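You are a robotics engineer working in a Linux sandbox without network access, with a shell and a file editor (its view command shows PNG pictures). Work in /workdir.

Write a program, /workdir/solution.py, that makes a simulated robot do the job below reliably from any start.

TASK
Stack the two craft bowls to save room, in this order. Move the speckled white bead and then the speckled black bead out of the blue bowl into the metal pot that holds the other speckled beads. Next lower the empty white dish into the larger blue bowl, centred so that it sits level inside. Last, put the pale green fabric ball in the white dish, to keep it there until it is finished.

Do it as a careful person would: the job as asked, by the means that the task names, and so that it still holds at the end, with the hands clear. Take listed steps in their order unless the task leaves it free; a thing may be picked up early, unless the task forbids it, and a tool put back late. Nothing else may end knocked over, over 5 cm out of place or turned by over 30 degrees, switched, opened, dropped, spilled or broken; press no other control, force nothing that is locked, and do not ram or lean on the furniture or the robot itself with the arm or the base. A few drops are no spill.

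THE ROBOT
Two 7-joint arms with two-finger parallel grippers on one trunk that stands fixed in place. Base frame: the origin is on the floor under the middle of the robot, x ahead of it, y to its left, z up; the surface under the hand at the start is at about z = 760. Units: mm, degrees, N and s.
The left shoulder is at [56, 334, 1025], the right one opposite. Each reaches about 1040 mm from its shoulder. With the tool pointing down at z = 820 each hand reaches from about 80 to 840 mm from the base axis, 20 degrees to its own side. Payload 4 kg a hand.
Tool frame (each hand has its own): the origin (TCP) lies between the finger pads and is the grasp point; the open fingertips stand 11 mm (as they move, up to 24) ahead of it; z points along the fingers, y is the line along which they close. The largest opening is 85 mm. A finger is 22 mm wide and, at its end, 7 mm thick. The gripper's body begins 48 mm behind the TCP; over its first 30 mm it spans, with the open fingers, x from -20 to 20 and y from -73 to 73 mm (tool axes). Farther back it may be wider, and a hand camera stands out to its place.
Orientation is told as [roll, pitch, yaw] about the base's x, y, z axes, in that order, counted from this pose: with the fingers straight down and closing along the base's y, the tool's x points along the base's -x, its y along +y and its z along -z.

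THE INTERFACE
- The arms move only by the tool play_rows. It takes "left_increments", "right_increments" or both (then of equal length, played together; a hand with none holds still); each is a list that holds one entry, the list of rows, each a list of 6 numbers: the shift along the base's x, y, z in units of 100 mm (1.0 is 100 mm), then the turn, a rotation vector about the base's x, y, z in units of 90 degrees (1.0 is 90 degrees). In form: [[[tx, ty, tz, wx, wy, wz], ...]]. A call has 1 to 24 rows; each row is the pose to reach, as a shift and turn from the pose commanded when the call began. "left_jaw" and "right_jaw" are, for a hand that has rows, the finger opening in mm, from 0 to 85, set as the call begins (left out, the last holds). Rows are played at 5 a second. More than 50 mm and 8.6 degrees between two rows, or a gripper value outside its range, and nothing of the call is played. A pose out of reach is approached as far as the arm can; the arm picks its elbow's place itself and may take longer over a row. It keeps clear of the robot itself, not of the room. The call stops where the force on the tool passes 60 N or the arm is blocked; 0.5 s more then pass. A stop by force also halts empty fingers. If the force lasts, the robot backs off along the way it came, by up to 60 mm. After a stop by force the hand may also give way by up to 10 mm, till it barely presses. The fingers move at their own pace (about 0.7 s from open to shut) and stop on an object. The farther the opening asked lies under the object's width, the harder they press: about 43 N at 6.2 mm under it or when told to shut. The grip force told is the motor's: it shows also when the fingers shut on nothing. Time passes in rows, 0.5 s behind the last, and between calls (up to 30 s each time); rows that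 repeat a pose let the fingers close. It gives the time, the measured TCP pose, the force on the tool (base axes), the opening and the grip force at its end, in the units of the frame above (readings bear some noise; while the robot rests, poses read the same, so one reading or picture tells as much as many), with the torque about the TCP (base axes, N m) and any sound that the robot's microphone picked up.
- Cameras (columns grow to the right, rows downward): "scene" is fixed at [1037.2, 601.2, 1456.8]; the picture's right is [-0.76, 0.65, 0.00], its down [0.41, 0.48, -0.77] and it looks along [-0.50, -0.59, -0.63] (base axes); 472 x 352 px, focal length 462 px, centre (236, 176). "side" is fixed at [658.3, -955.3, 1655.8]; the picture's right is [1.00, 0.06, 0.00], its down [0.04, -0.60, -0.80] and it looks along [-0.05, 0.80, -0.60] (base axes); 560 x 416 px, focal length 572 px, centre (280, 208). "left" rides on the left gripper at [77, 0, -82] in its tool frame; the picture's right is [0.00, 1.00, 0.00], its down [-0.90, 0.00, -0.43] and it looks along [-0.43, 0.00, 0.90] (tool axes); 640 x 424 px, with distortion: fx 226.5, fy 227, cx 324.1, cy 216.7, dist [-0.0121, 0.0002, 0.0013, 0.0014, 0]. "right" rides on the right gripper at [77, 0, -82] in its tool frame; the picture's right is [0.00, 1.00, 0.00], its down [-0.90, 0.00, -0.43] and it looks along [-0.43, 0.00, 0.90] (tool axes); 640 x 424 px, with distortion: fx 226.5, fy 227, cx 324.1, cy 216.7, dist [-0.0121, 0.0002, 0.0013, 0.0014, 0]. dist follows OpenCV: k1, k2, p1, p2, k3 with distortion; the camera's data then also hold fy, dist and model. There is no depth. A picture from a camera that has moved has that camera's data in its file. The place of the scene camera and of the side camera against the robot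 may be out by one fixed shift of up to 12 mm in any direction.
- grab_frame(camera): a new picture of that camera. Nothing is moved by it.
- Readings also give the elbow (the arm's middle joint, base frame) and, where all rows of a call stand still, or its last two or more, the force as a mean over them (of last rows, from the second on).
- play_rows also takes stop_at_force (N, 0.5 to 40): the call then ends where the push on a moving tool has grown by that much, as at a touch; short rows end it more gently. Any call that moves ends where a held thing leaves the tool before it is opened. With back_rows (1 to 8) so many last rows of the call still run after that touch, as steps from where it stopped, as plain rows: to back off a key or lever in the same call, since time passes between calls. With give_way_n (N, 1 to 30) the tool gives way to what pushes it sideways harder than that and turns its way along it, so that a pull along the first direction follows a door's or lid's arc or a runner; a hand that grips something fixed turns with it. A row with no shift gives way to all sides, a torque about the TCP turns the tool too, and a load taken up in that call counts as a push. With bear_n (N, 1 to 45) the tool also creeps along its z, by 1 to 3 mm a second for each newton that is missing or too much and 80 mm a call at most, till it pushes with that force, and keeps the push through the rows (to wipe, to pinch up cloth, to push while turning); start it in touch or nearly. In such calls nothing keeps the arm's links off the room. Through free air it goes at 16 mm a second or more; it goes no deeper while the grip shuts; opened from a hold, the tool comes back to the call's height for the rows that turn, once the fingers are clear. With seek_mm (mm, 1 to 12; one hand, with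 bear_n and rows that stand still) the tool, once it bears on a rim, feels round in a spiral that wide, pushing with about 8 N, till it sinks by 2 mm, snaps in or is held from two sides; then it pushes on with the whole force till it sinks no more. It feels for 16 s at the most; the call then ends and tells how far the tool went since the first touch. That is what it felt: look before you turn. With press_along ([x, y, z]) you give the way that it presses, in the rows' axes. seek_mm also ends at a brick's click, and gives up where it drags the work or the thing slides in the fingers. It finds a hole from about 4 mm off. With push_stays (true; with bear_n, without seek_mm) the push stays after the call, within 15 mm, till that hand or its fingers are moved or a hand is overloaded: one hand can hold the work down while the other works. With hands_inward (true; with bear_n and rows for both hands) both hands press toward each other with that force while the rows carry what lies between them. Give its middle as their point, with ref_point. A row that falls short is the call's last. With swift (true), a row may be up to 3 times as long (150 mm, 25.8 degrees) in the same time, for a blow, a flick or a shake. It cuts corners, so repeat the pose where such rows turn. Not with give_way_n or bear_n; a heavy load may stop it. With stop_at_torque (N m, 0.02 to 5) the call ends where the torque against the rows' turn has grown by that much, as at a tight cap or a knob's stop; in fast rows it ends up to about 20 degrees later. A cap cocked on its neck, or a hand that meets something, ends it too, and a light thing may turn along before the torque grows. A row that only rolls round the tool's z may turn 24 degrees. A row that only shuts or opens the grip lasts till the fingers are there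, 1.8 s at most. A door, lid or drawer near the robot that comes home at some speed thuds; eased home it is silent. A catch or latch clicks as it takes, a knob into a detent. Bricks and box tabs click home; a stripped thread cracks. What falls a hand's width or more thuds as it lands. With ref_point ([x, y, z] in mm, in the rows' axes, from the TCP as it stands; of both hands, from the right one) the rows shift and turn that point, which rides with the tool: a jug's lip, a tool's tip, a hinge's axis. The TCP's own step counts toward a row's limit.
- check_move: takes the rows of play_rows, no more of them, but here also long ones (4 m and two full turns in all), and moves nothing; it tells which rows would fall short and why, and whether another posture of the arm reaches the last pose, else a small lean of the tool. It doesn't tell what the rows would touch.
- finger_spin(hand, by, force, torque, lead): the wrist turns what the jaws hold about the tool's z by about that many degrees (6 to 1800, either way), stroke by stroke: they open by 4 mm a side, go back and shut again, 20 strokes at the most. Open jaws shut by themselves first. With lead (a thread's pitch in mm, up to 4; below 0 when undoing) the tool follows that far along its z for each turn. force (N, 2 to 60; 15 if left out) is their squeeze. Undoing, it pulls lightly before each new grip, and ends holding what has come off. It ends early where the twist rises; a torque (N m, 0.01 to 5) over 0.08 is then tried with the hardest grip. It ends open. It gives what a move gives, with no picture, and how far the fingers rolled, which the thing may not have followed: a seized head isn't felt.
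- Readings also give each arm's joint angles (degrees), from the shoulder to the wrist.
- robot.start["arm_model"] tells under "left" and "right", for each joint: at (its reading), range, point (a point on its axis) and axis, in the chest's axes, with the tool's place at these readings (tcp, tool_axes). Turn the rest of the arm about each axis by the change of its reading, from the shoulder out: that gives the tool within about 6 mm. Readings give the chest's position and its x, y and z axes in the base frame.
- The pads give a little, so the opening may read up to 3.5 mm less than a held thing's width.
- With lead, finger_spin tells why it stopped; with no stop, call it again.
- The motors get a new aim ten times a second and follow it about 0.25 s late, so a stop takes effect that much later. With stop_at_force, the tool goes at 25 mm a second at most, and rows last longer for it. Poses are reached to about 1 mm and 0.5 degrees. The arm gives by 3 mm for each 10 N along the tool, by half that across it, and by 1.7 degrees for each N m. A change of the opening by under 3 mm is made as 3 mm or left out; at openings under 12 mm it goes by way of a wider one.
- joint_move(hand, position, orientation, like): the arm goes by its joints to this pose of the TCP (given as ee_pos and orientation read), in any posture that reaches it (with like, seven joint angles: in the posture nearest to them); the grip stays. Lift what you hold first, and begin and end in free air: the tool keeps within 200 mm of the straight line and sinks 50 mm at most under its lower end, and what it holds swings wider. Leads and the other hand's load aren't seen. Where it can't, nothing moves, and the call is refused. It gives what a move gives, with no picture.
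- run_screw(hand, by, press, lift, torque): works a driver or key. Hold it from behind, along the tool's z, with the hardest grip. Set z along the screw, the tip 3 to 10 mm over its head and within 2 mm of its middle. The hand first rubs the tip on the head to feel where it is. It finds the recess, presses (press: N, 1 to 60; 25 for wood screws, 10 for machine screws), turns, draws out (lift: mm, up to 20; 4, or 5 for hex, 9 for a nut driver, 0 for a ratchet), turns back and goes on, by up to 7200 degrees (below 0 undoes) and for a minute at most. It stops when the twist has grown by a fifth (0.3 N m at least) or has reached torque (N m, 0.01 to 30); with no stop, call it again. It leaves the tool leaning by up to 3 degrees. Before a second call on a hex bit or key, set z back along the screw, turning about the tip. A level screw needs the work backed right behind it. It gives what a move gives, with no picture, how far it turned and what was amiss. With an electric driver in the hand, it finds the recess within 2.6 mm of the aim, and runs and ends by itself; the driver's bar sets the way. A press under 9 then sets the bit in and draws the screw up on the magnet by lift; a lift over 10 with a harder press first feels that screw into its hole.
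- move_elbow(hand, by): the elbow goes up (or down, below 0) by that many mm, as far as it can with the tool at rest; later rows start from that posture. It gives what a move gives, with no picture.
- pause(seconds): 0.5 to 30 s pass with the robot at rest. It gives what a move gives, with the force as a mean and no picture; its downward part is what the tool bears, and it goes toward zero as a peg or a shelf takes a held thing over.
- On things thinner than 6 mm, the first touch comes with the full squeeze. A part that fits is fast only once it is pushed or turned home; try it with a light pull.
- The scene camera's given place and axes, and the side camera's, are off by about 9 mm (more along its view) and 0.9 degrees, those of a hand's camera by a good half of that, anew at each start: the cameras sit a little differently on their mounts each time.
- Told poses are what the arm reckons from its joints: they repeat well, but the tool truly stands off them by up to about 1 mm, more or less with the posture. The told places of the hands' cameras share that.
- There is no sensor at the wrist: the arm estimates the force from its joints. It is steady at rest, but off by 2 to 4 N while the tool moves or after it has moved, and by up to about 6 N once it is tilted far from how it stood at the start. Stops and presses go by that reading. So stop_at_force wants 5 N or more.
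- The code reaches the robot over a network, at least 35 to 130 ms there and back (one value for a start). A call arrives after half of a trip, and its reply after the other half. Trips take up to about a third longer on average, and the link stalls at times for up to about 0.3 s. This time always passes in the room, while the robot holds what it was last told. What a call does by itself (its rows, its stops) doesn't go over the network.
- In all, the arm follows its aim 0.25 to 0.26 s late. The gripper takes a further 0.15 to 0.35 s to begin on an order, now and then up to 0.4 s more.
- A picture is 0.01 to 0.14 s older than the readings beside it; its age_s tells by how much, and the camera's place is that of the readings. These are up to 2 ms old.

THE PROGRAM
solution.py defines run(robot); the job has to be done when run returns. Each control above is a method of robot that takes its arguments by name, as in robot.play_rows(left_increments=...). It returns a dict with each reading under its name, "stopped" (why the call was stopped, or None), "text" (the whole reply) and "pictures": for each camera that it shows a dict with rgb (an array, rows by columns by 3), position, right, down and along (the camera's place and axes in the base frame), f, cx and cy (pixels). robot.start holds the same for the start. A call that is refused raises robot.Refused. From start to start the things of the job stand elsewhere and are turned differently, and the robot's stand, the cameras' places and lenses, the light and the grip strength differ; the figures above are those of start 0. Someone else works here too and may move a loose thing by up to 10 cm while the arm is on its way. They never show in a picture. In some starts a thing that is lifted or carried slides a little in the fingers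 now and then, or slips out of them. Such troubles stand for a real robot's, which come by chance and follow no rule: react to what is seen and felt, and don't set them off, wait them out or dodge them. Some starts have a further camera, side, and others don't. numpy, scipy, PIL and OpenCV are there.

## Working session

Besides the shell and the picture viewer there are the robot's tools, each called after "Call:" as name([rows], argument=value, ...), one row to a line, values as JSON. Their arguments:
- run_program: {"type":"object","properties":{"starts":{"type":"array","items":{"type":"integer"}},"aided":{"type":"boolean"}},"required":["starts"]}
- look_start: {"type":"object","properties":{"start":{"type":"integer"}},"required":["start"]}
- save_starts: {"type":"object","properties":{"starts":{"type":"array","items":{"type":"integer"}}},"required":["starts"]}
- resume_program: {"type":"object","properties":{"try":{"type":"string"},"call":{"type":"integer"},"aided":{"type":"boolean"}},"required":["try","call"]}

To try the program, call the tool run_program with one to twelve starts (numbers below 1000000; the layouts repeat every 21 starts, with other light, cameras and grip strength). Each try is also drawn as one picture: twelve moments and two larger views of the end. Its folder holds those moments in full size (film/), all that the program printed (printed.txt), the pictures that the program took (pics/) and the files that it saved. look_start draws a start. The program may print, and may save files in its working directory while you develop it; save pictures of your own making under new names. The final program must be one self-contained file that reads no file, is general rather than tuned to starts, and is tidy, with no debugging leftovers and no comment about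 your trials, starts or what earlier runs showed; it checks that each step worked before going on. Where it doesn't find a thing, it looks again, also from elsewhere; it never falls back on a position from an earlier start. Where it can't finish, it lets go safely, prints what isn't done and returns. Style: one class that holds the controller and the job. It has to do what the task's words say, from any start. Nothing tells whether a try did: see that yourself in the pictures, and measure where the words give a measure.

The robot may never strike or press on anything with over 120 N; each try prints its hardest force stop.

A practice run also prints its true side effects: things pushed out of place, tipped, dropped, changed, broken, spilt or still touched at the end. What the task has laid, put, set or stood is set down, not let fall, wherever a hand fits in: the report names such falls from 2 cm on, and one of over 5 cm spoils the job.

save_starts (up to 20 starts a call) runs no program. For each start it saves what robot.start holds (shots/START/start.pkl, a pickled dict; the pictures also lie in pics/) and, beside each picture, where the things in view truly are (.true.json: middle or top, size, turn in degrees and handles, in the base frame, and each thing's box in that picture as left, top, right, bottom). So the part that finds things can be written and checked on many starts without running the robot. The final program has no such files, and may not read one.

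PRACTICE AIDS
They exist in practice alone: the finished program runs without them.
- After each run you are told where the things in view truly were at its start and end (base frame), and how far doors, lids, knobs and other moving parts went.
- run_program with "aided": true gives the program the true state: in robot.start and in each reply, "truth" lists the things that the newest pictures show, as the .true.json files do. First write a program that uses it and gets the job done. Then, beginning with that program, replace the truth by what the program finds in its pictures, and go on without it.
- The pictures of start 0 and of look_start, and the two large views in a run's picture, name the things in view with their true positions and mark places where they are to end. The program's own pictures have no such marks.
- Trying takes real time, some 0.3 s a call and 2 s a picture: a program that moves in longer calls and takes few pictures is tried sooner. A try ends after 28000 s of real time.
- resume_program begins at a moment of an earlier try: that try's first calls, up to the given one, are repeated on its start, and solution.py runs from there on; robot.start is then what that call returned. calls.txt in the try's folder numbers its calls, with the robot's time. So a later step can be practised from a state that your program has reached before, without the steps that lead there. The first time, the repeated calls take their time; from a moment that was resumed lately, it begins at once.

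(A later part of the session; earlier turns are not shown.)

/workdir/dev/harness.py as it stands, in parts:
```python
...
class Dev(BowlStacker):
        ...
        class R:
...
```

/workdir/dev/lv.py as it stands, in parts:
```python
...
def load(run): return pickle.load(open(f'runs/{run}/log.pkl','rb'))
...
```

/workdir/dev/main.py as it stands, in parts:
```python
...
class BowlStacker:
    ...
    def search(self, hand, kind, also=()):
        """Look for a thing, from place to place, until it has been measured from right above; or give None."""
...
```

```bash
cd /workdir; cp dev/main.py solution.py; python -m pyflakes solution.py 2>&1 | head; grep -n "open(\|truth\|pickle\|dbg" solution.py; sed -n 16,56p solution.py; sed -n '/the job$/,$p' solution.py
```

```text
python3.13: No module named pyflakes
class BowlStacker:
    """The controller of both arms, their cameras, and the job."""

    TABLE = 760.0
    MAT = 766.0
    CLEAR = 845.0       # fingertips and loads travel above this height
    ROUNDS = 9          # looks and moves that one step may take
    SIDE = {"left": 1, "right": -1}
    STRETCH = (370.0, 705.0)    # easy distances between shoulder and wrist

    # Colours are bounds on log shades, with lightness counted from the picture's median.
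    # Vessels: lightness, blueness and greenness of the inner wall.
    VESSELS = {
        "bowl": SimpleNamespace(radius=61.5, height=43.0, low=(-1.2, 0.08, 0.0), high=(3, 1, 0.2)),
        "dish": SimpleNamespace(radius=49.8, height=30.5, low=(-0.1, -0.25, -0.08), high=(3, 0.25, 0.08)),
        "pot": SimpleNamespace(radius=56.7, height=60.0, low=(-5, -1, -0.5), high=(-0.4, 0.15, 0.2)),
    }
    DISH_WALL = np.array([[49.8, 0], [45, 15], [35, 26], [25, 30.5]])   # radius, and depth under the rim
    # Spheres: lightness of the darker parts, blueness, greenness, speckle (spread of blueness), and
    # the speckle's tint, which a glint on the bowl lacks.
    # At rest the centre is `lift` above the ground; the fingertips grip `past` beyond the centre.
    SPHERES = {
        "white bead": SimpleNamespace(radius=12.5, lift=12.5, past=7.5, squeeze=16,
                                      low=(-0.2, -0.22, -0.06, 0.05, 0.018), high=(0.4, 0.18, 0.05, 0.2, 1)),
        "black bead": SimpleNamespace(radius=12.5, lift=12.5, past=7.5, squeeze=16,
                                      low=(-3, -0.3, -0.12, 0.13, -1), high=(0.0, 0.35, 0.02, 1, 1)),
        "ball": SimpleNamespace(radius=17.3, lift=12.7, past=4.5, squeeze=22,
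                                low=(-0.5, -0.42, 0.11, 0.0, -1), high=(3, -0.03, 0.26, 0.1, 1)),
    }

    def __init__(self, robot):
        self.robot = robot
        self.reading = robot.start
        self.aim = {hand: self.measured(hand) for hand in self.SIDE}
        self.mount = {hand: np.zeros(6) for hand in self.SIDE}
        self.calibrated = set()
        self.known = {}         # where each thing was last seen or let go
        self.delivered = set()  # spheres that were last let go inside their vessel
        self.load = None

    # ---------------------------------------------------------------- geometry
    # ------------------------------------------------------------------- the job

    def put_back(self):
        """Set down what is held where it was taken from."""
        hand, (position, rotation) = self.load.hand, self.load.origin
        self.shift(hand, [0, 0, max(position[2] + 80 - self.aim[hand][0][2], 0)], strict=False)
        self.move(hand, position + [0, 0, 80], rotation, step=20, strict=False)
        self.move(hand, position, touch=6, strict=False)
        self.let_go(14)

    def attempt(self, action, *arguments):
        """Do something on the way out of a trouble, where a further trouble is only told."""
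        try:
            action(*arguments)
        except (RuntimeError, self.robot.Refused) as trouble:
            print(f"While withdrawing: {trouble}.")

    def recover(self):
        if self.load:
            self.attempt(self.put_back)
        for hand in self.SIDE:
            self.attempt(self.rise, hand)

    def achieve(self, step):
        """Repeat the rounds of a step until one of them finds it done."""
        for _ in range(self.ROUNDS):
            try:
                if step():
                    return True
            except (RuntimeError, ValueError, self.robot.Refused) as trouble:
                print(f"Trying again: {trouble}.")
                self.recover()
            except LookupError as trouble:
                print(f"Giving up: {trouble}.")
                self.recover()
                break
        return False

    def make_ready(self):
        self.unfold("right")
        self.unfold("left")
        return True

    def run(self):
        steps = [("bringing the arms into place", self.make_ready),
                 ("the white bead into the pot", lambda: self.move_bead("white bead")),
                 ("the black bead into the pot", lambda: self.move_bead("black bead")),
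                 ("the dish into the bowl", self.move_dish),
                 ("the ball into the dish", self.move_ball)]
        while steps and self.achieve(steps[0][1]):
            steps.pop(0)
        for hand in self.SIDE:
            self.attempt(self.park, hand)
        print("Not done: " + "; ".join(name for name, _ in steps) + "." if steps else "The job is done.")


def run(robot):
    BowlStacker(robot).run()
```

Call:
run_program(starts=[301,302,303,304,305,306,307,308,309,310,311,312], aided=false)

```text
start 301: the program ran to its end; ended at 281 s after 190 calls; force stops 0; side effects: none; picture: runs/018_start301/film.png
truly, at the start (base frame, mm): finished fabric bead middle [520.0, -32.0, 780.0], turned -90.0 degrees; pot of finished beads middle [780.0, 172.0, 790.0], turned -88.0 degrees; finished fabric bead middle [520.0, -68.0, 780.0], turned -90.0 degrees; sorting dish middle [526.0, 326.0, 776.0], turned -147.0 degrees; scrap bowl middle [520.0, -50.0, 782.0], turned -90.0 degrees; fabric ball middle [805.0, -270.0, 781.0], turned -90.0 degrees; finished fabric bead middle [752.0, 176.0, 777.0], turned 172.0 degrees; bail of the pot of finished beads middle [782.0, 121.0, 822.0], turned to -0.0 degrees (shut 0.0, open 165.0); finished fabric bead middle [769.0, 198.0, 777.0], turned 172.0 degrees; finished fabric bead middle [763.0, 149.0, 777.0], turned 172.0 degrees; finished fabric bead middle [780.0, 172.0, 777.0], turned 172.0 degrees; finished fabric bead middle [797.0, 195.0, 777.0], turned 172.0 degrees; finished fabric bead middle [791.0, 146.0, 777.0], turned 172.0 degrees; finished fabric bead middle [808.0, 168.0, 777.0], turned 172.0 degrees
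truly, at the end (base frame, mm): finished fabric bead middle [792.0, 162.0, 795.0], turned -17.0 degrees; pot of finished beads middle [780.0, 172.0, 790.0], turned -88.0 degrees; finished fabric bead middle [766.0, 182.0, 795.0], turned -178.0 degrees; sorting dish middle [520.0, -52.0, 783.0], turned -144.0 degrees; scrap bowl middle [520.0, -50.0, 782.0], turned -90.0 degrees; fabric ball middle [521.0, -54.0, 789.0], turned -21.0 degrees
truly, parts that move: bail of the pot of finished beads turns from 0 (shut) to 165 (open) degrees: -0 at the start, -0 to -0 on the way, -0 at the end; craft scale tare button slides from 0 (shut) to 2 (open) mm: -0 at the start, -0 to -0 on the way, -0 at the end; sewing box lid turns from 0 (shut) to 93 (open) degrees: -0 at the start, -0 to -0 on the way, -0 at the end
The job is done.

start 302: the program ran to its end; ended at 249 s after 174 calls; force stops 0; side effects: none; picture: runs/018_start302/film.png
truly, at the start (base frame, mm): finished fabric bead middle [520.0, 68.0, 780.0], turned -90.0 degrees; pot of finished beads middle [678.0, 422.0, 790.0], turned 23.0 degrees; finished fabric bead middle [520.0, 32.0, 780.0], turned -90.0 degrees; sorting dish middle [471.0, 286.0, 776.0], turned -58.0 degrees; scrap bowl middle [520.0, 50.0, 782.0], turned -90.0 degrees; fabric ball middle [805.0, -170.0, 781.0], turned -90.0 degrees; finished fabric bead middle [651.0, 430.0, 777.0], turned -77.0 degrees; finished fabric bead middle [657.0, 402.0, 777.0], turned -77.0 degrees; bail of the pot of finished beads middle [725.0, 442.0, 822.0], turned to -0.0 degrees (shut 0.0, open 165.0); finished fabric bead middle [672.0, 450.0, 777.0], turned -77.0 degrees; finished fabric bead middle [678.0, 422.0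, 777.0], turned -77.0 degrees; finished fabric bead middle [684.0, 394.0, 777.0], turned -77.0 degrees; finished fabric bead middle [699.0, 441.0, 777.0], turned -77.0 degrees; finished fabric bead middle [705.0, 413.0, 777.0], turned -77.0 degrees
truly, at the end (base frame, mm): finished fabric bead middle [694.0, 422.0, 796.0], turned 7.0 degrees; pot of finished beads middle [678.0, 422.0, 790.0], turned 23.0 degrees; finished fabric bead middle [662.0, 418.0, 795.0], turned -71.0 degrees; sorting dish middle [520.0, 50.0, 783.0], turned -57.0 degrees; scrap bowl middle [520.0, 52.0, 782.0], turned -88.0 degrees; fabric ball middle [520.0, 47.0, 789.0], turned -12.0 degrees; finished fabric bead middle [657.0, 402.0, 777.0], turned -77.0 degrees; finished fabric bead middle [651.0, 430.0, 777.0], turned -77.0 degrees; finished fabric bead middle [678.0, 422.0, 777.0], turned -77.0 degrees; finished fabric bead middle [672.0, 450.0, 777.0], turned -77.0 degrees; bail of the pot of finished beads middle [725.0, 442.0, 822.0], turned to -0.0 degrees (shut 0.0, open 165.0); finished fabric bead middle [699.0, 441.0, 777.0], turned -77.0 degrees
truly, parts that move: bail of the pot of finished beads turns from 0 (shut) to 165 (open) degrees: -0 at the start, -0 to -0 on the way, -0 at the end; craft scale tare button slides from 0 (shut) to 2 (open) mm: -0 at the start, -0 to -0 on the way, -0 at the end
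The job is done.

start 303: the program ran to its end; ended at 238 s after 166 calls; force stops 0; side effects: none; picture: runs/018_start303/film.png
truly, at the start (base frame, mm): finished fabric bead middle [570.0, 18.0, 780.0], turned -90.0 degrees; pot of finished beads middle [646.0, 343.0, 790.0], turned -9.0 degrees; finished fabric bead middle [570.0, -18.0, 780.0], turned -90.0 degrees; sorting dish middle [611.0, 164.0, 776.0], turned 153.0 degrees; scrap bowl middle [570.0, 0.0, 782.0], turned -90.0 degrees; fabric ball middle [855.0, -220.0, 781.0], turned -90.0 degrees; finished fabric bead middle [618.0, 337.0, 777.0], turned -109.0 degrees; finished fabric bead middle [637.0, 316.0, 777.0], turned -109.0 degrees; bail of the pot of finished beads middle [696.0, 335.0, 822.0], turned to -0.0 degrees (shut 0.0, open 165.0); finished fabric bead middle [627.0, 364.0, 777.0], turned -109.0 degrees; finished fabric bead middle [646.0, 343.0, 777.0], turned -109.0 degrees
truly, at the end (base frame, mm): finished fabric bead middle [662.0, 337.0, 795.0], turned -14.0 degrees; pot of finished beads middle [646.0, 343.0, 790.0], turned -9.0 degrees; finished fabric bead middle [630.0, 348.0, 795.0], turned -146.0 degrees; sorting dish middle [568.0, 6.0, 783.0], turned 152.0 degrees; scrap bowl middle [569.0, 5.0, 782.0], turned -89.0 degrees; fabric ball middle [574.0, 6.0, 790.0], turned -52.0 degrees; finished fabric bead middle [618.0, 337.0, 777.0], turned -108.0 degrees; finished fabric bead middle [627.0, 364.0, 777.0], turned -109.0 degrees; finished fabric bead middle [637.0, 316.0, 777.0], turned -109.0 degrees; finished fabric bead middle [646.0, 343.0, 777.0], turned -109.0 degrees; bail of the pot of finished beads middle [696.0, 335.0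, 822.0], turned to -0.0 degrees (shut 0.0, open 165.0); finished fabric bead middle [655.0, 370.0, 777.0], turned -109.0 degrees; finished fabric bead middle [665.0, 321.0, 777.0], turned -109.0 degrees; finished fabric bead middle [674.0, 349.0, 777.0], turned -109.0 degrees
truly, parts that move: bail of the pot of finished beads turns from 0 (shut) to 165 (open) degrees: -0 at the start, -0 to -0 on the way, -0 at the end; craft scale tare button slides from 0 (shut) to 2 (open) mm: -0 at the start, -0 to -0 on the way, -0 at the end; bail of the small aluminium pot turns from 0 (shut) to 165 (open) degrees: -0 at the start, -0 to -0 on the way, -0 at the end; sewing box lid turns from 0 (shut) to 93 (open) degrees: -0 at the start, -0 to -0 on the way, -0 at the end
The job is done.

start 304: the program ran to its end; ended at 271 s after 182 calls; force stops 0; side effects: none; picture: runs/018_start304/film.png
truly, at the start (base frame, mm): finished fabric bead middle [570.0, 18.0, 780.0], turned -90.0 degrees; pot of finished beads middle [928.0, 255.0, 790.0], turned -71.0 degrees; finished fabric bead middle [570.0, -18.0, 780.0], turned -90.0 degrees; sorting dish middle [493.0, 204.0, 776.0], turned 19.0 degrees; scrap bowl middle [570.0, 0.0, 782.0], turned -90.0 degrees; fabric ball middle [855.0, -220.0, 781.0], turned -90.0 degrees
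truly, at the end (base frame, mm): finished fabric bead middle [943.0, 249.0, 795.0], turned -31.0 degrees; pot of finished beads middle [928.0, 255.0, 790.0], turned -71.0 degrees; finished fabric bead middle [912.0, 261.0, 795.0], turned -165.0 degrees; sorting dish middle [569.0, 3.0, 783.0], turned 19.0 degrees; scrap bowl middle [569.0, 5.0, 782.0], turned -89.0 degrees; fabric ball middle [570.0, 6.0, 790.0], turned -24.0 degrees
truly, parts that move: bail of the pot of finished beads turns from 0 (shut) to 165 (open) degrees: -0 at the start, -0 to -0 on the way, -0 at the end; craft scale tare button slides from 0 (shut) to 2 (open) mm: -0 at the start, -0 to -0 on the way, -0 at the end; sewing box lid turns from 0 (shut) to 93 (open) degrees: -0 at the start, -0 to -0 on the way, -0 at the end
The job is done.

start 305: the program ran to its end; ended at 240 s after 166 calls; force stops 0; side effects: none; picture: runs/018_start305/film.png
truly, at the start (base frame, mm): finished fabric bead middle [570.0, 18.0, 780.0], turned -90.0 degrees; pot of finished beads middle [821.0, 190.0, 790.0], turned 2.0 degrees; finished fabric bead middle [570.0, -18.0, 780.0], turned -90.0 degrees; sorting dish middle [482.0, 172.0, 776.0], turned -119.0 degrees; scrap bowl middle [570.0, 0.0, 782.0], turned -90.0 degrees; fabric ball middle [855.0, -219.0, 781.0], turned -90.0 degrees; finished fabric bead middle [798.0, 207.0, 777.0], turned -98.0 degrees; finished fabric bead middle [794.0, 179.0, 777.0], turned -98.0 degrees
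truly, at the end (base frame, mm): finished fabric bead middle [837.0, 188.0, 795.0], turned -7.0 degrees; pot of finished beads middle [821.0, 190.0, 790.0], turned 2.0 degrees; finished fabric bead middle [804.0, 192.0, 795.0], turned -18.0 degrees; sorting dish middle [572.0, 5.0, 783.0], turned -114.0 degrees; scrap bowl middle [571.0, 6.0, 782.0], turned -88.0 degrees; fabric ball middle [572.0, 8.0, 790.0], turned -27.0 degrees
truly, parts that move: bail of the pot of finished beads turns from 0 (shut) to 165 (open) degrees: -0 at the start, -0 to -0 on the way, -0 at the end; craft scale tare button slides from 0 (shut) to 2 (open) mm: -0 at the start, -0 to -0 on the way, -0 at the end
The job is done.

start 306: the program ran to its end; ended at 252 s after 170 calls; force stops 0; side effects: none; picture: runs/018_start306/film.png
truly, at the start (base frame, mm): finished fabric bead middle [570.0, 18.0, 780.0], turned -90.0 degrees; pot of finished beads middle [641.0, 419.0, 790.0], turned 29.0 degrees; finished fabric bead middle [570.0, -18.0, 780.0], turned -90.0 degrees; sorting dish middle [468.0, 346.0, 776.0], turned 32.0 degrees; scrap bowl middle [570.0, 0.0, 782.0], turned -90.0 degrees; fabric ball middle [855.0, -219.0, 781.0], turned -90.0 degrees; finished fabric bead middle [622.0, 397.0, 777.0], turned -71.0 degrees; finished fabric bead middle [613.0, 424.0, 777.0], turned -71.0 degrees; finished fabric bead middle [650.0, 392.0, 777.0], turned -71.0 degrees; finished fabric bead middle [641.0, 419.0, 777.0], turned -71.0 degrees; bail of the pot of finished beads middle [685.0, 444.0, 822.0], turned to -0.0 degrees (shut 0.0, open 165.0); finished fabric bead middle [632.0, 446.0, 777.0], turned -71.0 degrees; finished fabric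 bead middle [669.0, 413.0, 777.0], turned -71.0 degrees; finished fabric bead middle [660.0, 440.0, 777.0], turned -71.0 degrees
truly, at the end (base frame, mm): finished fabric bead middle [657.0, 425.0, 795.0], turned -139.0 degrees; pot of finished beads middle [641.0, 419.0, 790.0], turned 29.0 degrees; finished fabric bead middle [625.0, 413.0, 795.0], turned -153.0 degrees; sorting dish middle [571.0, 1.0, 783.0], turned 38.0 degrees; scrap bowl middle [570.0, 0.0, 782.0], turned -90.0 degrees; fabric ball middle [562.0, -8.0, 789.0], turned -22.0 degrees; finished fabric bead middle [622.0, 397.0, 777.0], turned -71.0 degrees; finished fabric bead middle [613.0, 425.0, 777.0], turned -71.0 degrees; finished fabric bead middle [641.0, 419.0, 777.0], turned -71.0 degrees; finished fabric bead middle [650.0, 392.0, 777.0], turned -71.0 degrees; finished fabric bead middle [632.0, 446.0, 777.0], turned -71.0 degrees; bail of the pot of finished beads middle [685.0, 444.0, 822.0], turned to -0.0 degrees (shut 0.0, open 165.0); finished fabric bead middle [669.0, 413.0, 777.0], turned -71.0 degrees; finished fabric bead middle [659.0, 441.0, 777.0], turned -71.0 degrees
truly, parts that move: bail of the pot of finished beads turns from 0 (shut) to 165 (open) degrees: -0 at the start, -0 to -0 on the way, -0 at the end; craft scale tare button slides from 0 (shut) to 2 (open) mm: -0 at the start, -0 to -0 on the way, -0 at the end; bail of the small aluminium pot turns from 0 (shut) to 165 (open) degrees: -0 at the start, -0 to -0 on the way, -0 at the end; sewing box lid turns from 0 (shut) to 93 (open) degrees: -0 at the start, -0 to -0 on the way, -0 at the end
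The job is done.

start 307: the program ran to its end; ended at 234 s after 162 calls; force stops 0; side effects: none; picture: runs/018_start307/film.png
truly, at the start (base frame, mm): finished fabric bead middle [520.0, 18.0, 780.0], turned -90.0 degrees; pot of finished beads middle [546.0, 241.0, 790.0], turned -60.0 degrees; finished fabric bead middle [520.0, -18.0, 780.0], turned -90.0 degrees; sorting dish middle [567.0, 441.0, 776.0], turned -95.0 degrees; scrap bowl middle [520.0, 0.0, 782.0], turned -90.0 degrees; fabric ball middle [805.0, -220.0, 781.0], turned -90.0 degrees; bail of the pot of finished beads middle [571.0, 197.0, 822.0], turned to -0.0 degrees (shut 0.0, open 165.0); finished fabric bead middle [524.0, 259.0, 777.0], turned -160.0 degrees; finished fabric bead middle [519.0, 231.0, 777.0], turned -160.0 degrees; finished fabric bead middle [551.0, 269.0, 777.0], turned -160.0 degrees; finished fabric bead middle [546.0, 241.0, 777.0], turned -160.0 degrees; finished fabric bead middle [541.0, 213.0, 777.0], turned -160.0 degrees; finished fabric bead middle [573.0, 251.0, 777.0], turned -160.0 degrees; finished fabric bead middle [568.0, 223.0, 777.0], turned -160.0 degrees
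truly, at the end (base frame, mm): finished fabric bead middle [562.0, 237.0, 795.0], turned -13.0 degrees; pot of finished beads middle [546.0, 241.0, 790.0], turned -60.0 degrees; finished fabric bead middle [529.0, 243.0, 795.0], turned -107.0 degrees; sorting dish middle [523.0, 5.0, 783.0], turned -89.0 degrees; scrap bowl middle [522.0, 4.0, 782.0], turned -86.0 degrees; fabric ball middle [522.0, 2.0, 789.0], turned -15.0 degrees; finished fabric bead middle [524.0, 260.0, 777.0], turned -160.0 degrees; bail of the pot of finished beads middle [571.0, 197.0, 822.0], turned to -0.0 degrees (shut 0.0, open 165.0); finished fabric bead middle [519.0, 231.0, 777.0], turned -160.0 degrees; finished fabric bead middle [551.0, 269.0, 777.0], turned -160.0 degrees; finished fabric bead middle [546.0, 241.0, 777.0], turned -160.0 degrees; finished fabric bead middle [541.0, 213.0, 777.0], turned -160.0 degrees; finished fabric bead middle [573.0, 251.0, 777.0], turned -160.0 degrees; finished fabric bead middle [568.0, 222.0, 777.0], turned -160.0 degrees
truly, parts that move: bail of the pot of finished beads turns from 0 (shut) to 165 (open) degrees: -0 at the start, -0 to -0 on the way, -0 at the end; craft scale tare button slides from 0 (shut) to 2 (open) mm: -0 at the start, -0 to -0 on the way, -0 at the end
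The job is done.

start 308: the program ran to its end; ended at 281 s after 198 calls; force stops 0; side effects: none; picture: runs/018_start308/film.png
truly, at the start (base frame, mm): finished fabric bead middle [570.0, 68.0, 780.0], turned -90.0 degrees; pot of finished beads middle [936.0, 340.0, 790.0], turned -124.0 degrees; finished fabric bead middle [570.0, 32.0, 780.0], turned -90.0 degrees; sorting dish middle [689.0, 439.0, 776.0], turned 45.0 degrees; scrap bowl middle [570.0, 50.0, 782.0], turned -90.0 degrees; fabric ball middle [855.0, -170.0, 781.0], turned -90.0 degrees
truly, at the end (base frame, mm): finished fabric bead middle [952.0, 336.0, 795.0], turned -20.0 degrees; pot of finished beads middle [936.0, 340.0, 790.0], turned -124.0 degrees; finished fabric bead middle [921.0, 340.0, 797.0], turned -1.0 degrees; sorting dish middle [568.0, 57.0, 783.0], turned 46.0 degrees; scrap bowl middle [569.0, 55.0, 782.0], turned -89.0 degrees; fabric ball middle [574.0, 56.0, 790.0], turned -50.0 degrees
truly, parts that move: bail of the pot of finished beads turns from 0 (shut) to 165 (open) degrees: -0 at the start, -0 to -0 on the way, -0 at the end; craft scale tare button slides from 0 (shut) to 2 (open) mm: -0 at the start, -0 to -0 on the way, -0 at the end
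The job is done.

start 309: the program ran to its end; ended at 273 s after 190 calls; force stops 0; side effects: none; picture: runs/018_start309/film.png
truly, at the start (base frame, mm): finished fabric bead middle [620.0, -32.0, 780.0], turned -90.0 degrees; pot of finished beads middle [781.0, 264.0, 790.0], turned 100.0 degrees; finished fabric bead middle [620.0, -68.0, 780.0], turned -90.0 degrees; sorting dish middle [542.0, 169.0, 776.0], turned -20.0 degrees; scrap bowl middle [620.0, -50.0, 782.0], turned -90.0 degrees; fabric ball middle [905.0, -270.0, 781.0], turned -90.0 degrees; bail of the pot of finished beads middle [773.0, 314.0, 822.0], turned to -0.0 degrees (shut 0.0, open 165.0); finished fabric bead middle [753.0, 264.0, 777.0], turned 0.0 degrees; finished fabric bead middle [767.0, 239.0, 777.0], turned 0.0 degrees; finished fabric bead middle [767.0, 289.0, 777.0], turned 0.0 degrees; finished fabric bead middle [781.0, 264.0, 777.0], turned 0.0 degrees; finished fabric bead middle [795.0, 239.0, 777.0], turned 0.0 degrees; finished fabric bead middle [796.0, 288.0, 777.0], turned 0.0 degrees; finished fabric bead middle [810.0, 264.0, 777.0], turned 0.0 degrees
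truly, at the end (base frame, mm): finished fabric bead middle [796.0, 256.0, 795.0], turned -36.0 degrees; pot of finished beads middle [781.0, 264.0, 790.0], turned 100.0 degrees; finished fabric bead middle [767.0, 264.0, 797.0], turned -7.0 degrees; sorting dish middle [622.0, -45.0, 783.0], turned -16.0 degrees; scrap bowl middle [620.0, -46.0, 782.0], turned -88.0 degrees; fabric ball middle [626.0, -45.0, 790.0], turned -59.0 degrees
truly, parts that move: bail of the pot of finished beads turns from 0 (shut) to 165 (open) degrees: -0 at the start, -0 to -0 on the way, -0 at the end; craft scale tare button slides from 0 (shut) to 2 (open) mm: -0 at the start, -0 to -0 on the way, -0 at the end; sewing box lid turns from 0 (shut) to 93 (open) degrees: -0 at the start, -0 to -0 on the way, -0 at the end; bail of the small aluminium pot turns from 0 (shut) to 165 (open) degrees: -0 at the start, -0 to -0 on the way, -0 at the end
The job is done.

start 310: the program ran to its end; ended at 279 s after 193 calls; force stops 0; side effects: none; picture: runs/018_start310/film.png
truly, at the start (base frame, mm): finished fabric bead middle [520.0, -32.0, 780.0], turned -90.0 degrees; pot of finished beads middle [706.0, 181.0, 790.0], turned 145.0 degrees; finished fabric bead middle [520.0, -68.0, 780.0], turned -90.0 degrees; sorting dish middle [491.0, 106.0, 776.0], turned -173.0 degrees; scrap bowl middle [520.0, -50.0, 782.0], turned -90.0 degrees; fabric ball middle [805.0, -270.0, 781.0], turned -90.0 degrees; bail of the pot of finished beads middle [664.0, 210.0, 822.0], turned to -0.0 degrees (shut 0.0, open 165.0); stray fabric scrap middle [784.0, -309.0, 766.0], its own corners [[778.0, -295.0, 766.0], [777.0, -317.0, 766.0], [789.0, -318.0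, 766.0], [790.0, -307.0, 766.0]], 100% lying open; finished fabric bead middle [679.0, 188.0, 777.0], turned 45.0 degrees; finished fabric bead middle [686.0, 161.0, 777.0], turned 45.0 degrees; finished fabric bead middle [699.0, 208.0, 777.0], turned 45.0 degrees; finished fabric bead middle [706.0, 181.0, 777.0], turned 45.0 degrees; leather thimble middle [816.0, -325.0, 772.0], turned -82.0 degrees
truly, at the end (base frame, mm): finished fabric bead middle [694.0, 192.0, 795.0], turned -31.0 degrees; pot of finished beads middle [706.0, 181.0, 790.0], turned 145.0 degrees; finished fabric bead middle [718.0, 169.0, 795.0], turned -104.0 degrees; sorting dish middle [521.0, -46.0, 783.0], turned -170.0 degrees; scrap bowl middle [520.0, -46.0, 782.0], turned -88.0 degrees; fabric ball middle [520.0, -51.0, 789.0], turned -17.0 degrees; bail of the pot of finished beads middle [664.0, 210.0, 822.0], turned to -0.0 degrees (shut 0.0, open 165.0); finished fabric bead middle [678.0, 188.0, 777.0], turned 45.0 degrees; finished fabric bead middle [699.0, 208.0, 777.0], turned 45.0 degrees
truly, parts that move: bail of the pot of finished beads turns from 0 (shut) to 165 (open) degrees: -0 at the start, -0 to -0 on the way, -0 at the end; craft scale tare button slides from 0 (shut) to 2 (open) mm: -0 at the start, -0 to -0 on the way, -0 at the end; sewing box lid turns from 0 (shut) to 93 (open) degrees: -0 at the start, -0 to -0 on the way, -0 at the end
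Trying again: the fingers missed the dish.
The job is done.

start 311: the program ran to its end; ended at 290 s after 198 calls; force stops 0; side effects: none; picture: runs/018_start311/film.png
truly, at the start (base frame, mm): finished fabric bead middle [570.0, -32.0, 780.0], turned -90.0 degrees; pot of finished beads middle [914.0, 154.0, 790.0], turned -116.0 degrees; finished fabric bead middle [570.0, -68.0, 780.0], turned -90.0 degrees; sorting dish middle [572.0, 334.0, 776.0], turned 36.0 degrees; scrap bowl middle [570.0, -50.0, 782.0], turned -90.0 degrees; fabric ball middle [855.0, -269.0, 781.0], turned -90.0 degrees
truly, at the end (base frame, mm): finished fabric bead middle [930.0, 152.0, 795.0], turned 9.0 degrees; pot of finished beads middle [914.0, 154.0, 790.0], turned -116.0 degrees; finished fabric bead middle [904.0, 140.0, 795.0], turned -9.0 degrees; sorting dish middle [573.0, -46.0, 783.0], turned 45.0 degrees; scrap bowl middle [572.0, -44.0, 782.0], turned -85.0 degrees; fabric ball middle [573.0, -44.0, 790.0], turned -29.0 degrees
truly, parts that move: bail of the pot of finished beads turns from 0 (shut) to 165 (open) degrees: -0 at the start, -0 to -0 on the way, -0 at the end; craft scale tare button slides from 0 (shut) to 2 (open) mm: -0 at the start, -0 to -0 on the way, -0 at the end; sewing box lid turns from 0 (shut) to 93 (open) degrees: -0 at the start, -0 to -0 on the way, -0 at the end; bail of the small aluminium pot turns from 0 (shut) to 165 (open) degrees: -0 at the start, -0 to -0 on the way, -0 at the end
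The job is done.

start 312: the program ran to its end; ended at 261 s after 182 calls; force stops 0; side effects: none; picture: runs/018_start312/film.png
truly, at the start (base frame, mm): finished fabric bead middle [570.0, -32.0, 780.0], turned -90.0 degrees; pot of finished beads middle [828.0, 242.0, 790.0], turned 116.0 degrees; finished fabric bead middle [570.0, -68.0, 780.0], turned -90.0 degrees; sorting dish middle [593.0, 169.0, 776.0], turned -71.0 degrees; scrap bowl middle [570.0, -50.0, 782.0], turned -90.0 degrees; fabric ball middle [855.0, -269.0, 781.0], turned -90.0 degrees; bail of the pot of finished beads middle [806.0, 288.0, 822.0], turned to -0.0 degrees (shut 0.0, open 165.0); finished fabric bead middle [808.0, 262.0, 777.0], turned 16.0 degrees; finished fabric bead middle [821.0, 214.0, 777.0], turned 16.0 degrees; finished fabric bead middle [828.0, 242.0, 777.0], turned 16.0 degrees; finished fabric bead middle [835.0, 270.0, 777.0], turned 16.0 degrees; finished fabric bead middle [848.0, 222.0, 777.0], turned 16.0 degrees; finished fabric bead middle [856.0, 250.0, 777.0], turned 16.0 degrees
truly, at the end (base frame, mm): finished fabric bead middle [845.0, 238.0, 795.0], turned -26.0 degrees; pot of finished beads middle [828.0, 242.0, 790.0], turned 116.0 degrees; finished fabric bead middle [812.0, 246.0, 796.0], turned -12.0 degrees; sorting dish middle [572.0, -51.0, 783.0], turned -70.0 degrees; scrap bowl middle [570.0, -51.0, 782.0], turned -90.0 degrees; fabric ball middle [571.0, -47.0, 790.0], turned -31.0 degrees
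truly, parts that move: bail of the pot of finished beads turns from 0 (shut) to 165 (open) degrees: -0 at the start, -0 to -0 on the way, -0 at the end; craft scale tare button slides from 0 (shut) to 2 (open) mm: -0 at the start, -0 to -0 on the way, -0 at the end; sewing box lid turns from 0 (shut) to 93 (open) degrees: -0 at the start, -0 to -0 on the way, -0 at the end; bail of the small aluminium pot turns from 0 (shut) to 165 (open) degrees: -0 at the start, -0 to -0 on the way, -0 at the end
The job is done.
```

View /workdir/runs/018_start310/film.png

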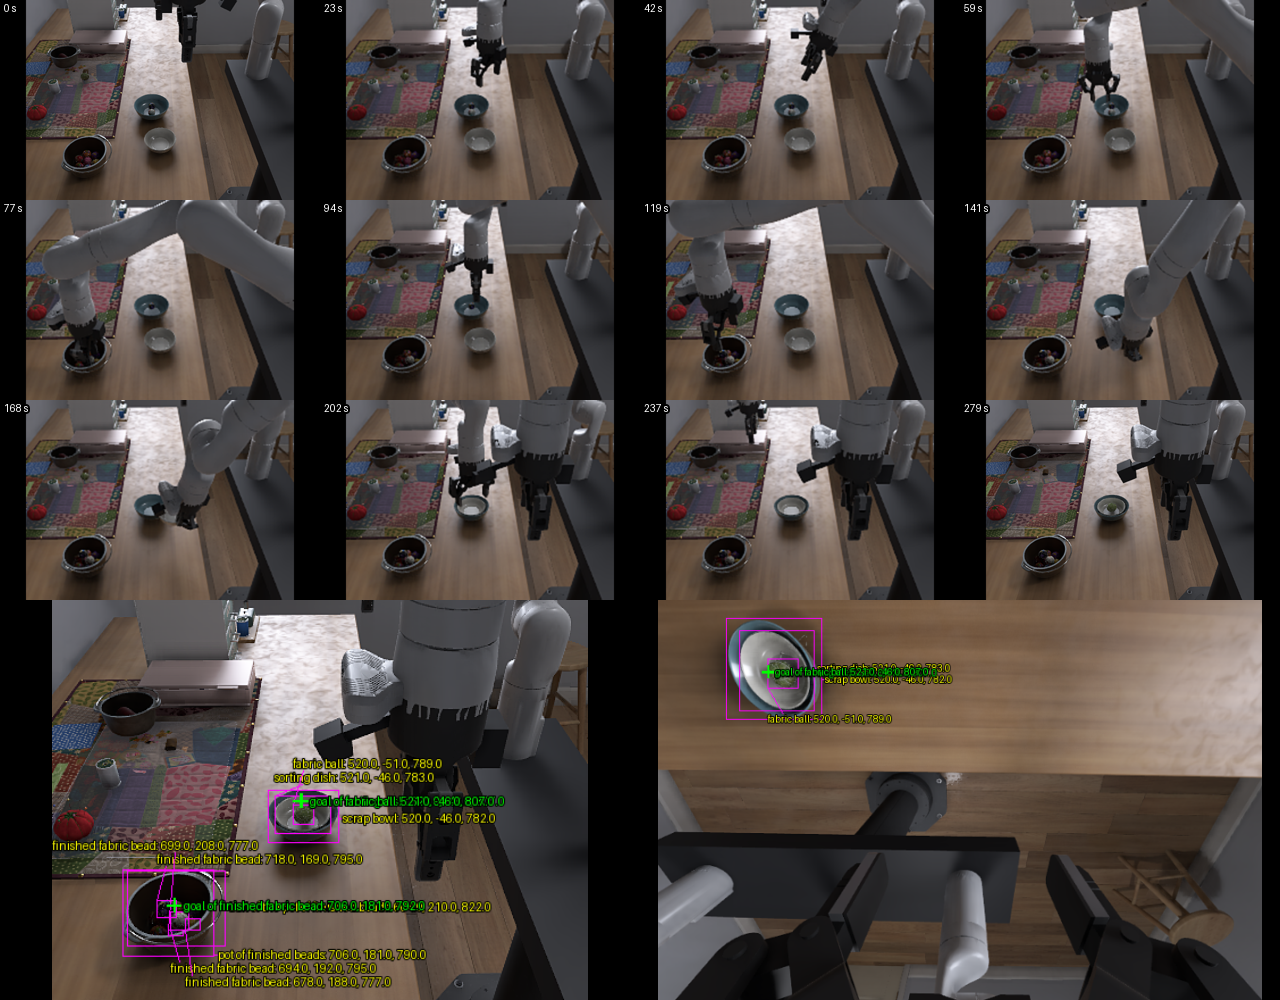

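```bash
cd /workdir; ls runs/018_start310 runs/018_start310/film; ls runs/018_start310/pics | tail -6; tail -5 runs/018_start310/calls.txt | cut -c1-200
```

```text
runs/018_start310:
calls.txt
film
film.png
pics
printed.txt
solution.py

runs/018_start310/film:
00_0s.png
01_23s.png
02_42s.png
03_59s.png
04_77s.png
05_94s.png
06_119s.png
07_141s.png
08_168s.png
09_202s.png
10_237s.png
11_279s.png
215_right.json
215_right.png
222_right.json
222_right.png
224_right.json
224_right.png
189 272.5 s grab_frame
190 273.9 s play_rows
191 274.0 s grab_frame
192 276.1 s play_rows
193 278.9 s play_rows
```

```bash
cd /workdir; cat > dev/chk.py <<'EOF'
import sys,glob,json,re,cv2,numpy as np
ims=[]
for run in sorted(glob.glob(f'runs/{sys.argv[1]}_*')):
    fs=sorted(glob.glob(run+'/pics/*.png'),key=lambda f:int(re.search(r'(\d+)_\w+\.png',f)[1]))
    L=[f for f in fs if f.endswith('left.png')]; R=[f for f in fs if f.endswith('right.png')]
    z=[json.load(open(f[:-3]+'json'))['position'] for f in L]
    # pictures with a bead between the pads: centre of the gap
    def crop(f,c,w): return cv2.resize(cv2.getRectSubPix(cv2.imread(f),(w,w),c),(150,150))
    low=[i for i,p in enumerate(z) if p[2]<915 and p[1]>90 and i>11]
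    a=crop(L[low[0]],(324,270),170) if low else np.zeros((150,150,3),np.uint8)
    b=crop(R[-1],(285,170),170)
    im=np.hstack([a,b]); cv2.putText(im,run.split('start')[1],(3,14),0,0.5,(0,255,255),1); ims.append(im)
while len(ims)%4: ims.append(np.zeros_like(ims[0]))
cv2.imwrite('dev/m1.png',np.vstack([np.hstack(ims[i:i+4]) for i in range(0,len(ims),4)]))
EOF
python dev/chk.py 018
```

```text
(no output)
```

View /workdir/dev/m1.png

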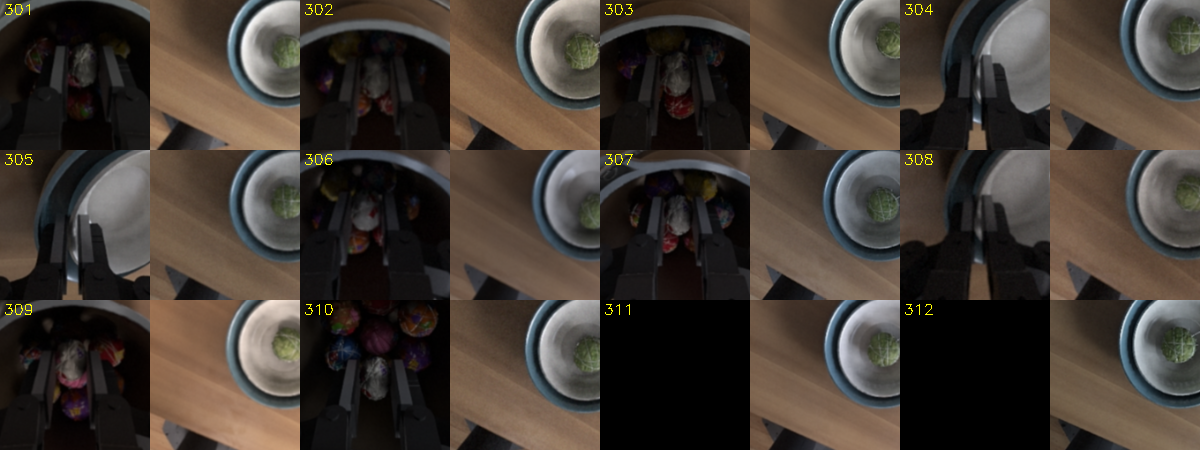

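```bash
cd /workdir; sed -i 's/p\[2\]<915 and p\[1\]>90 and i>11/p[2]<942 and p[1]>120 and i>11/; s/crop(R\[-1\],(285,170),170)/crop(R[-1],(355,155),170)/' dev/chk.py; python dev/chk.py 018; cp dev/m1.png dev/m2.png
```

```text
(no output)
```

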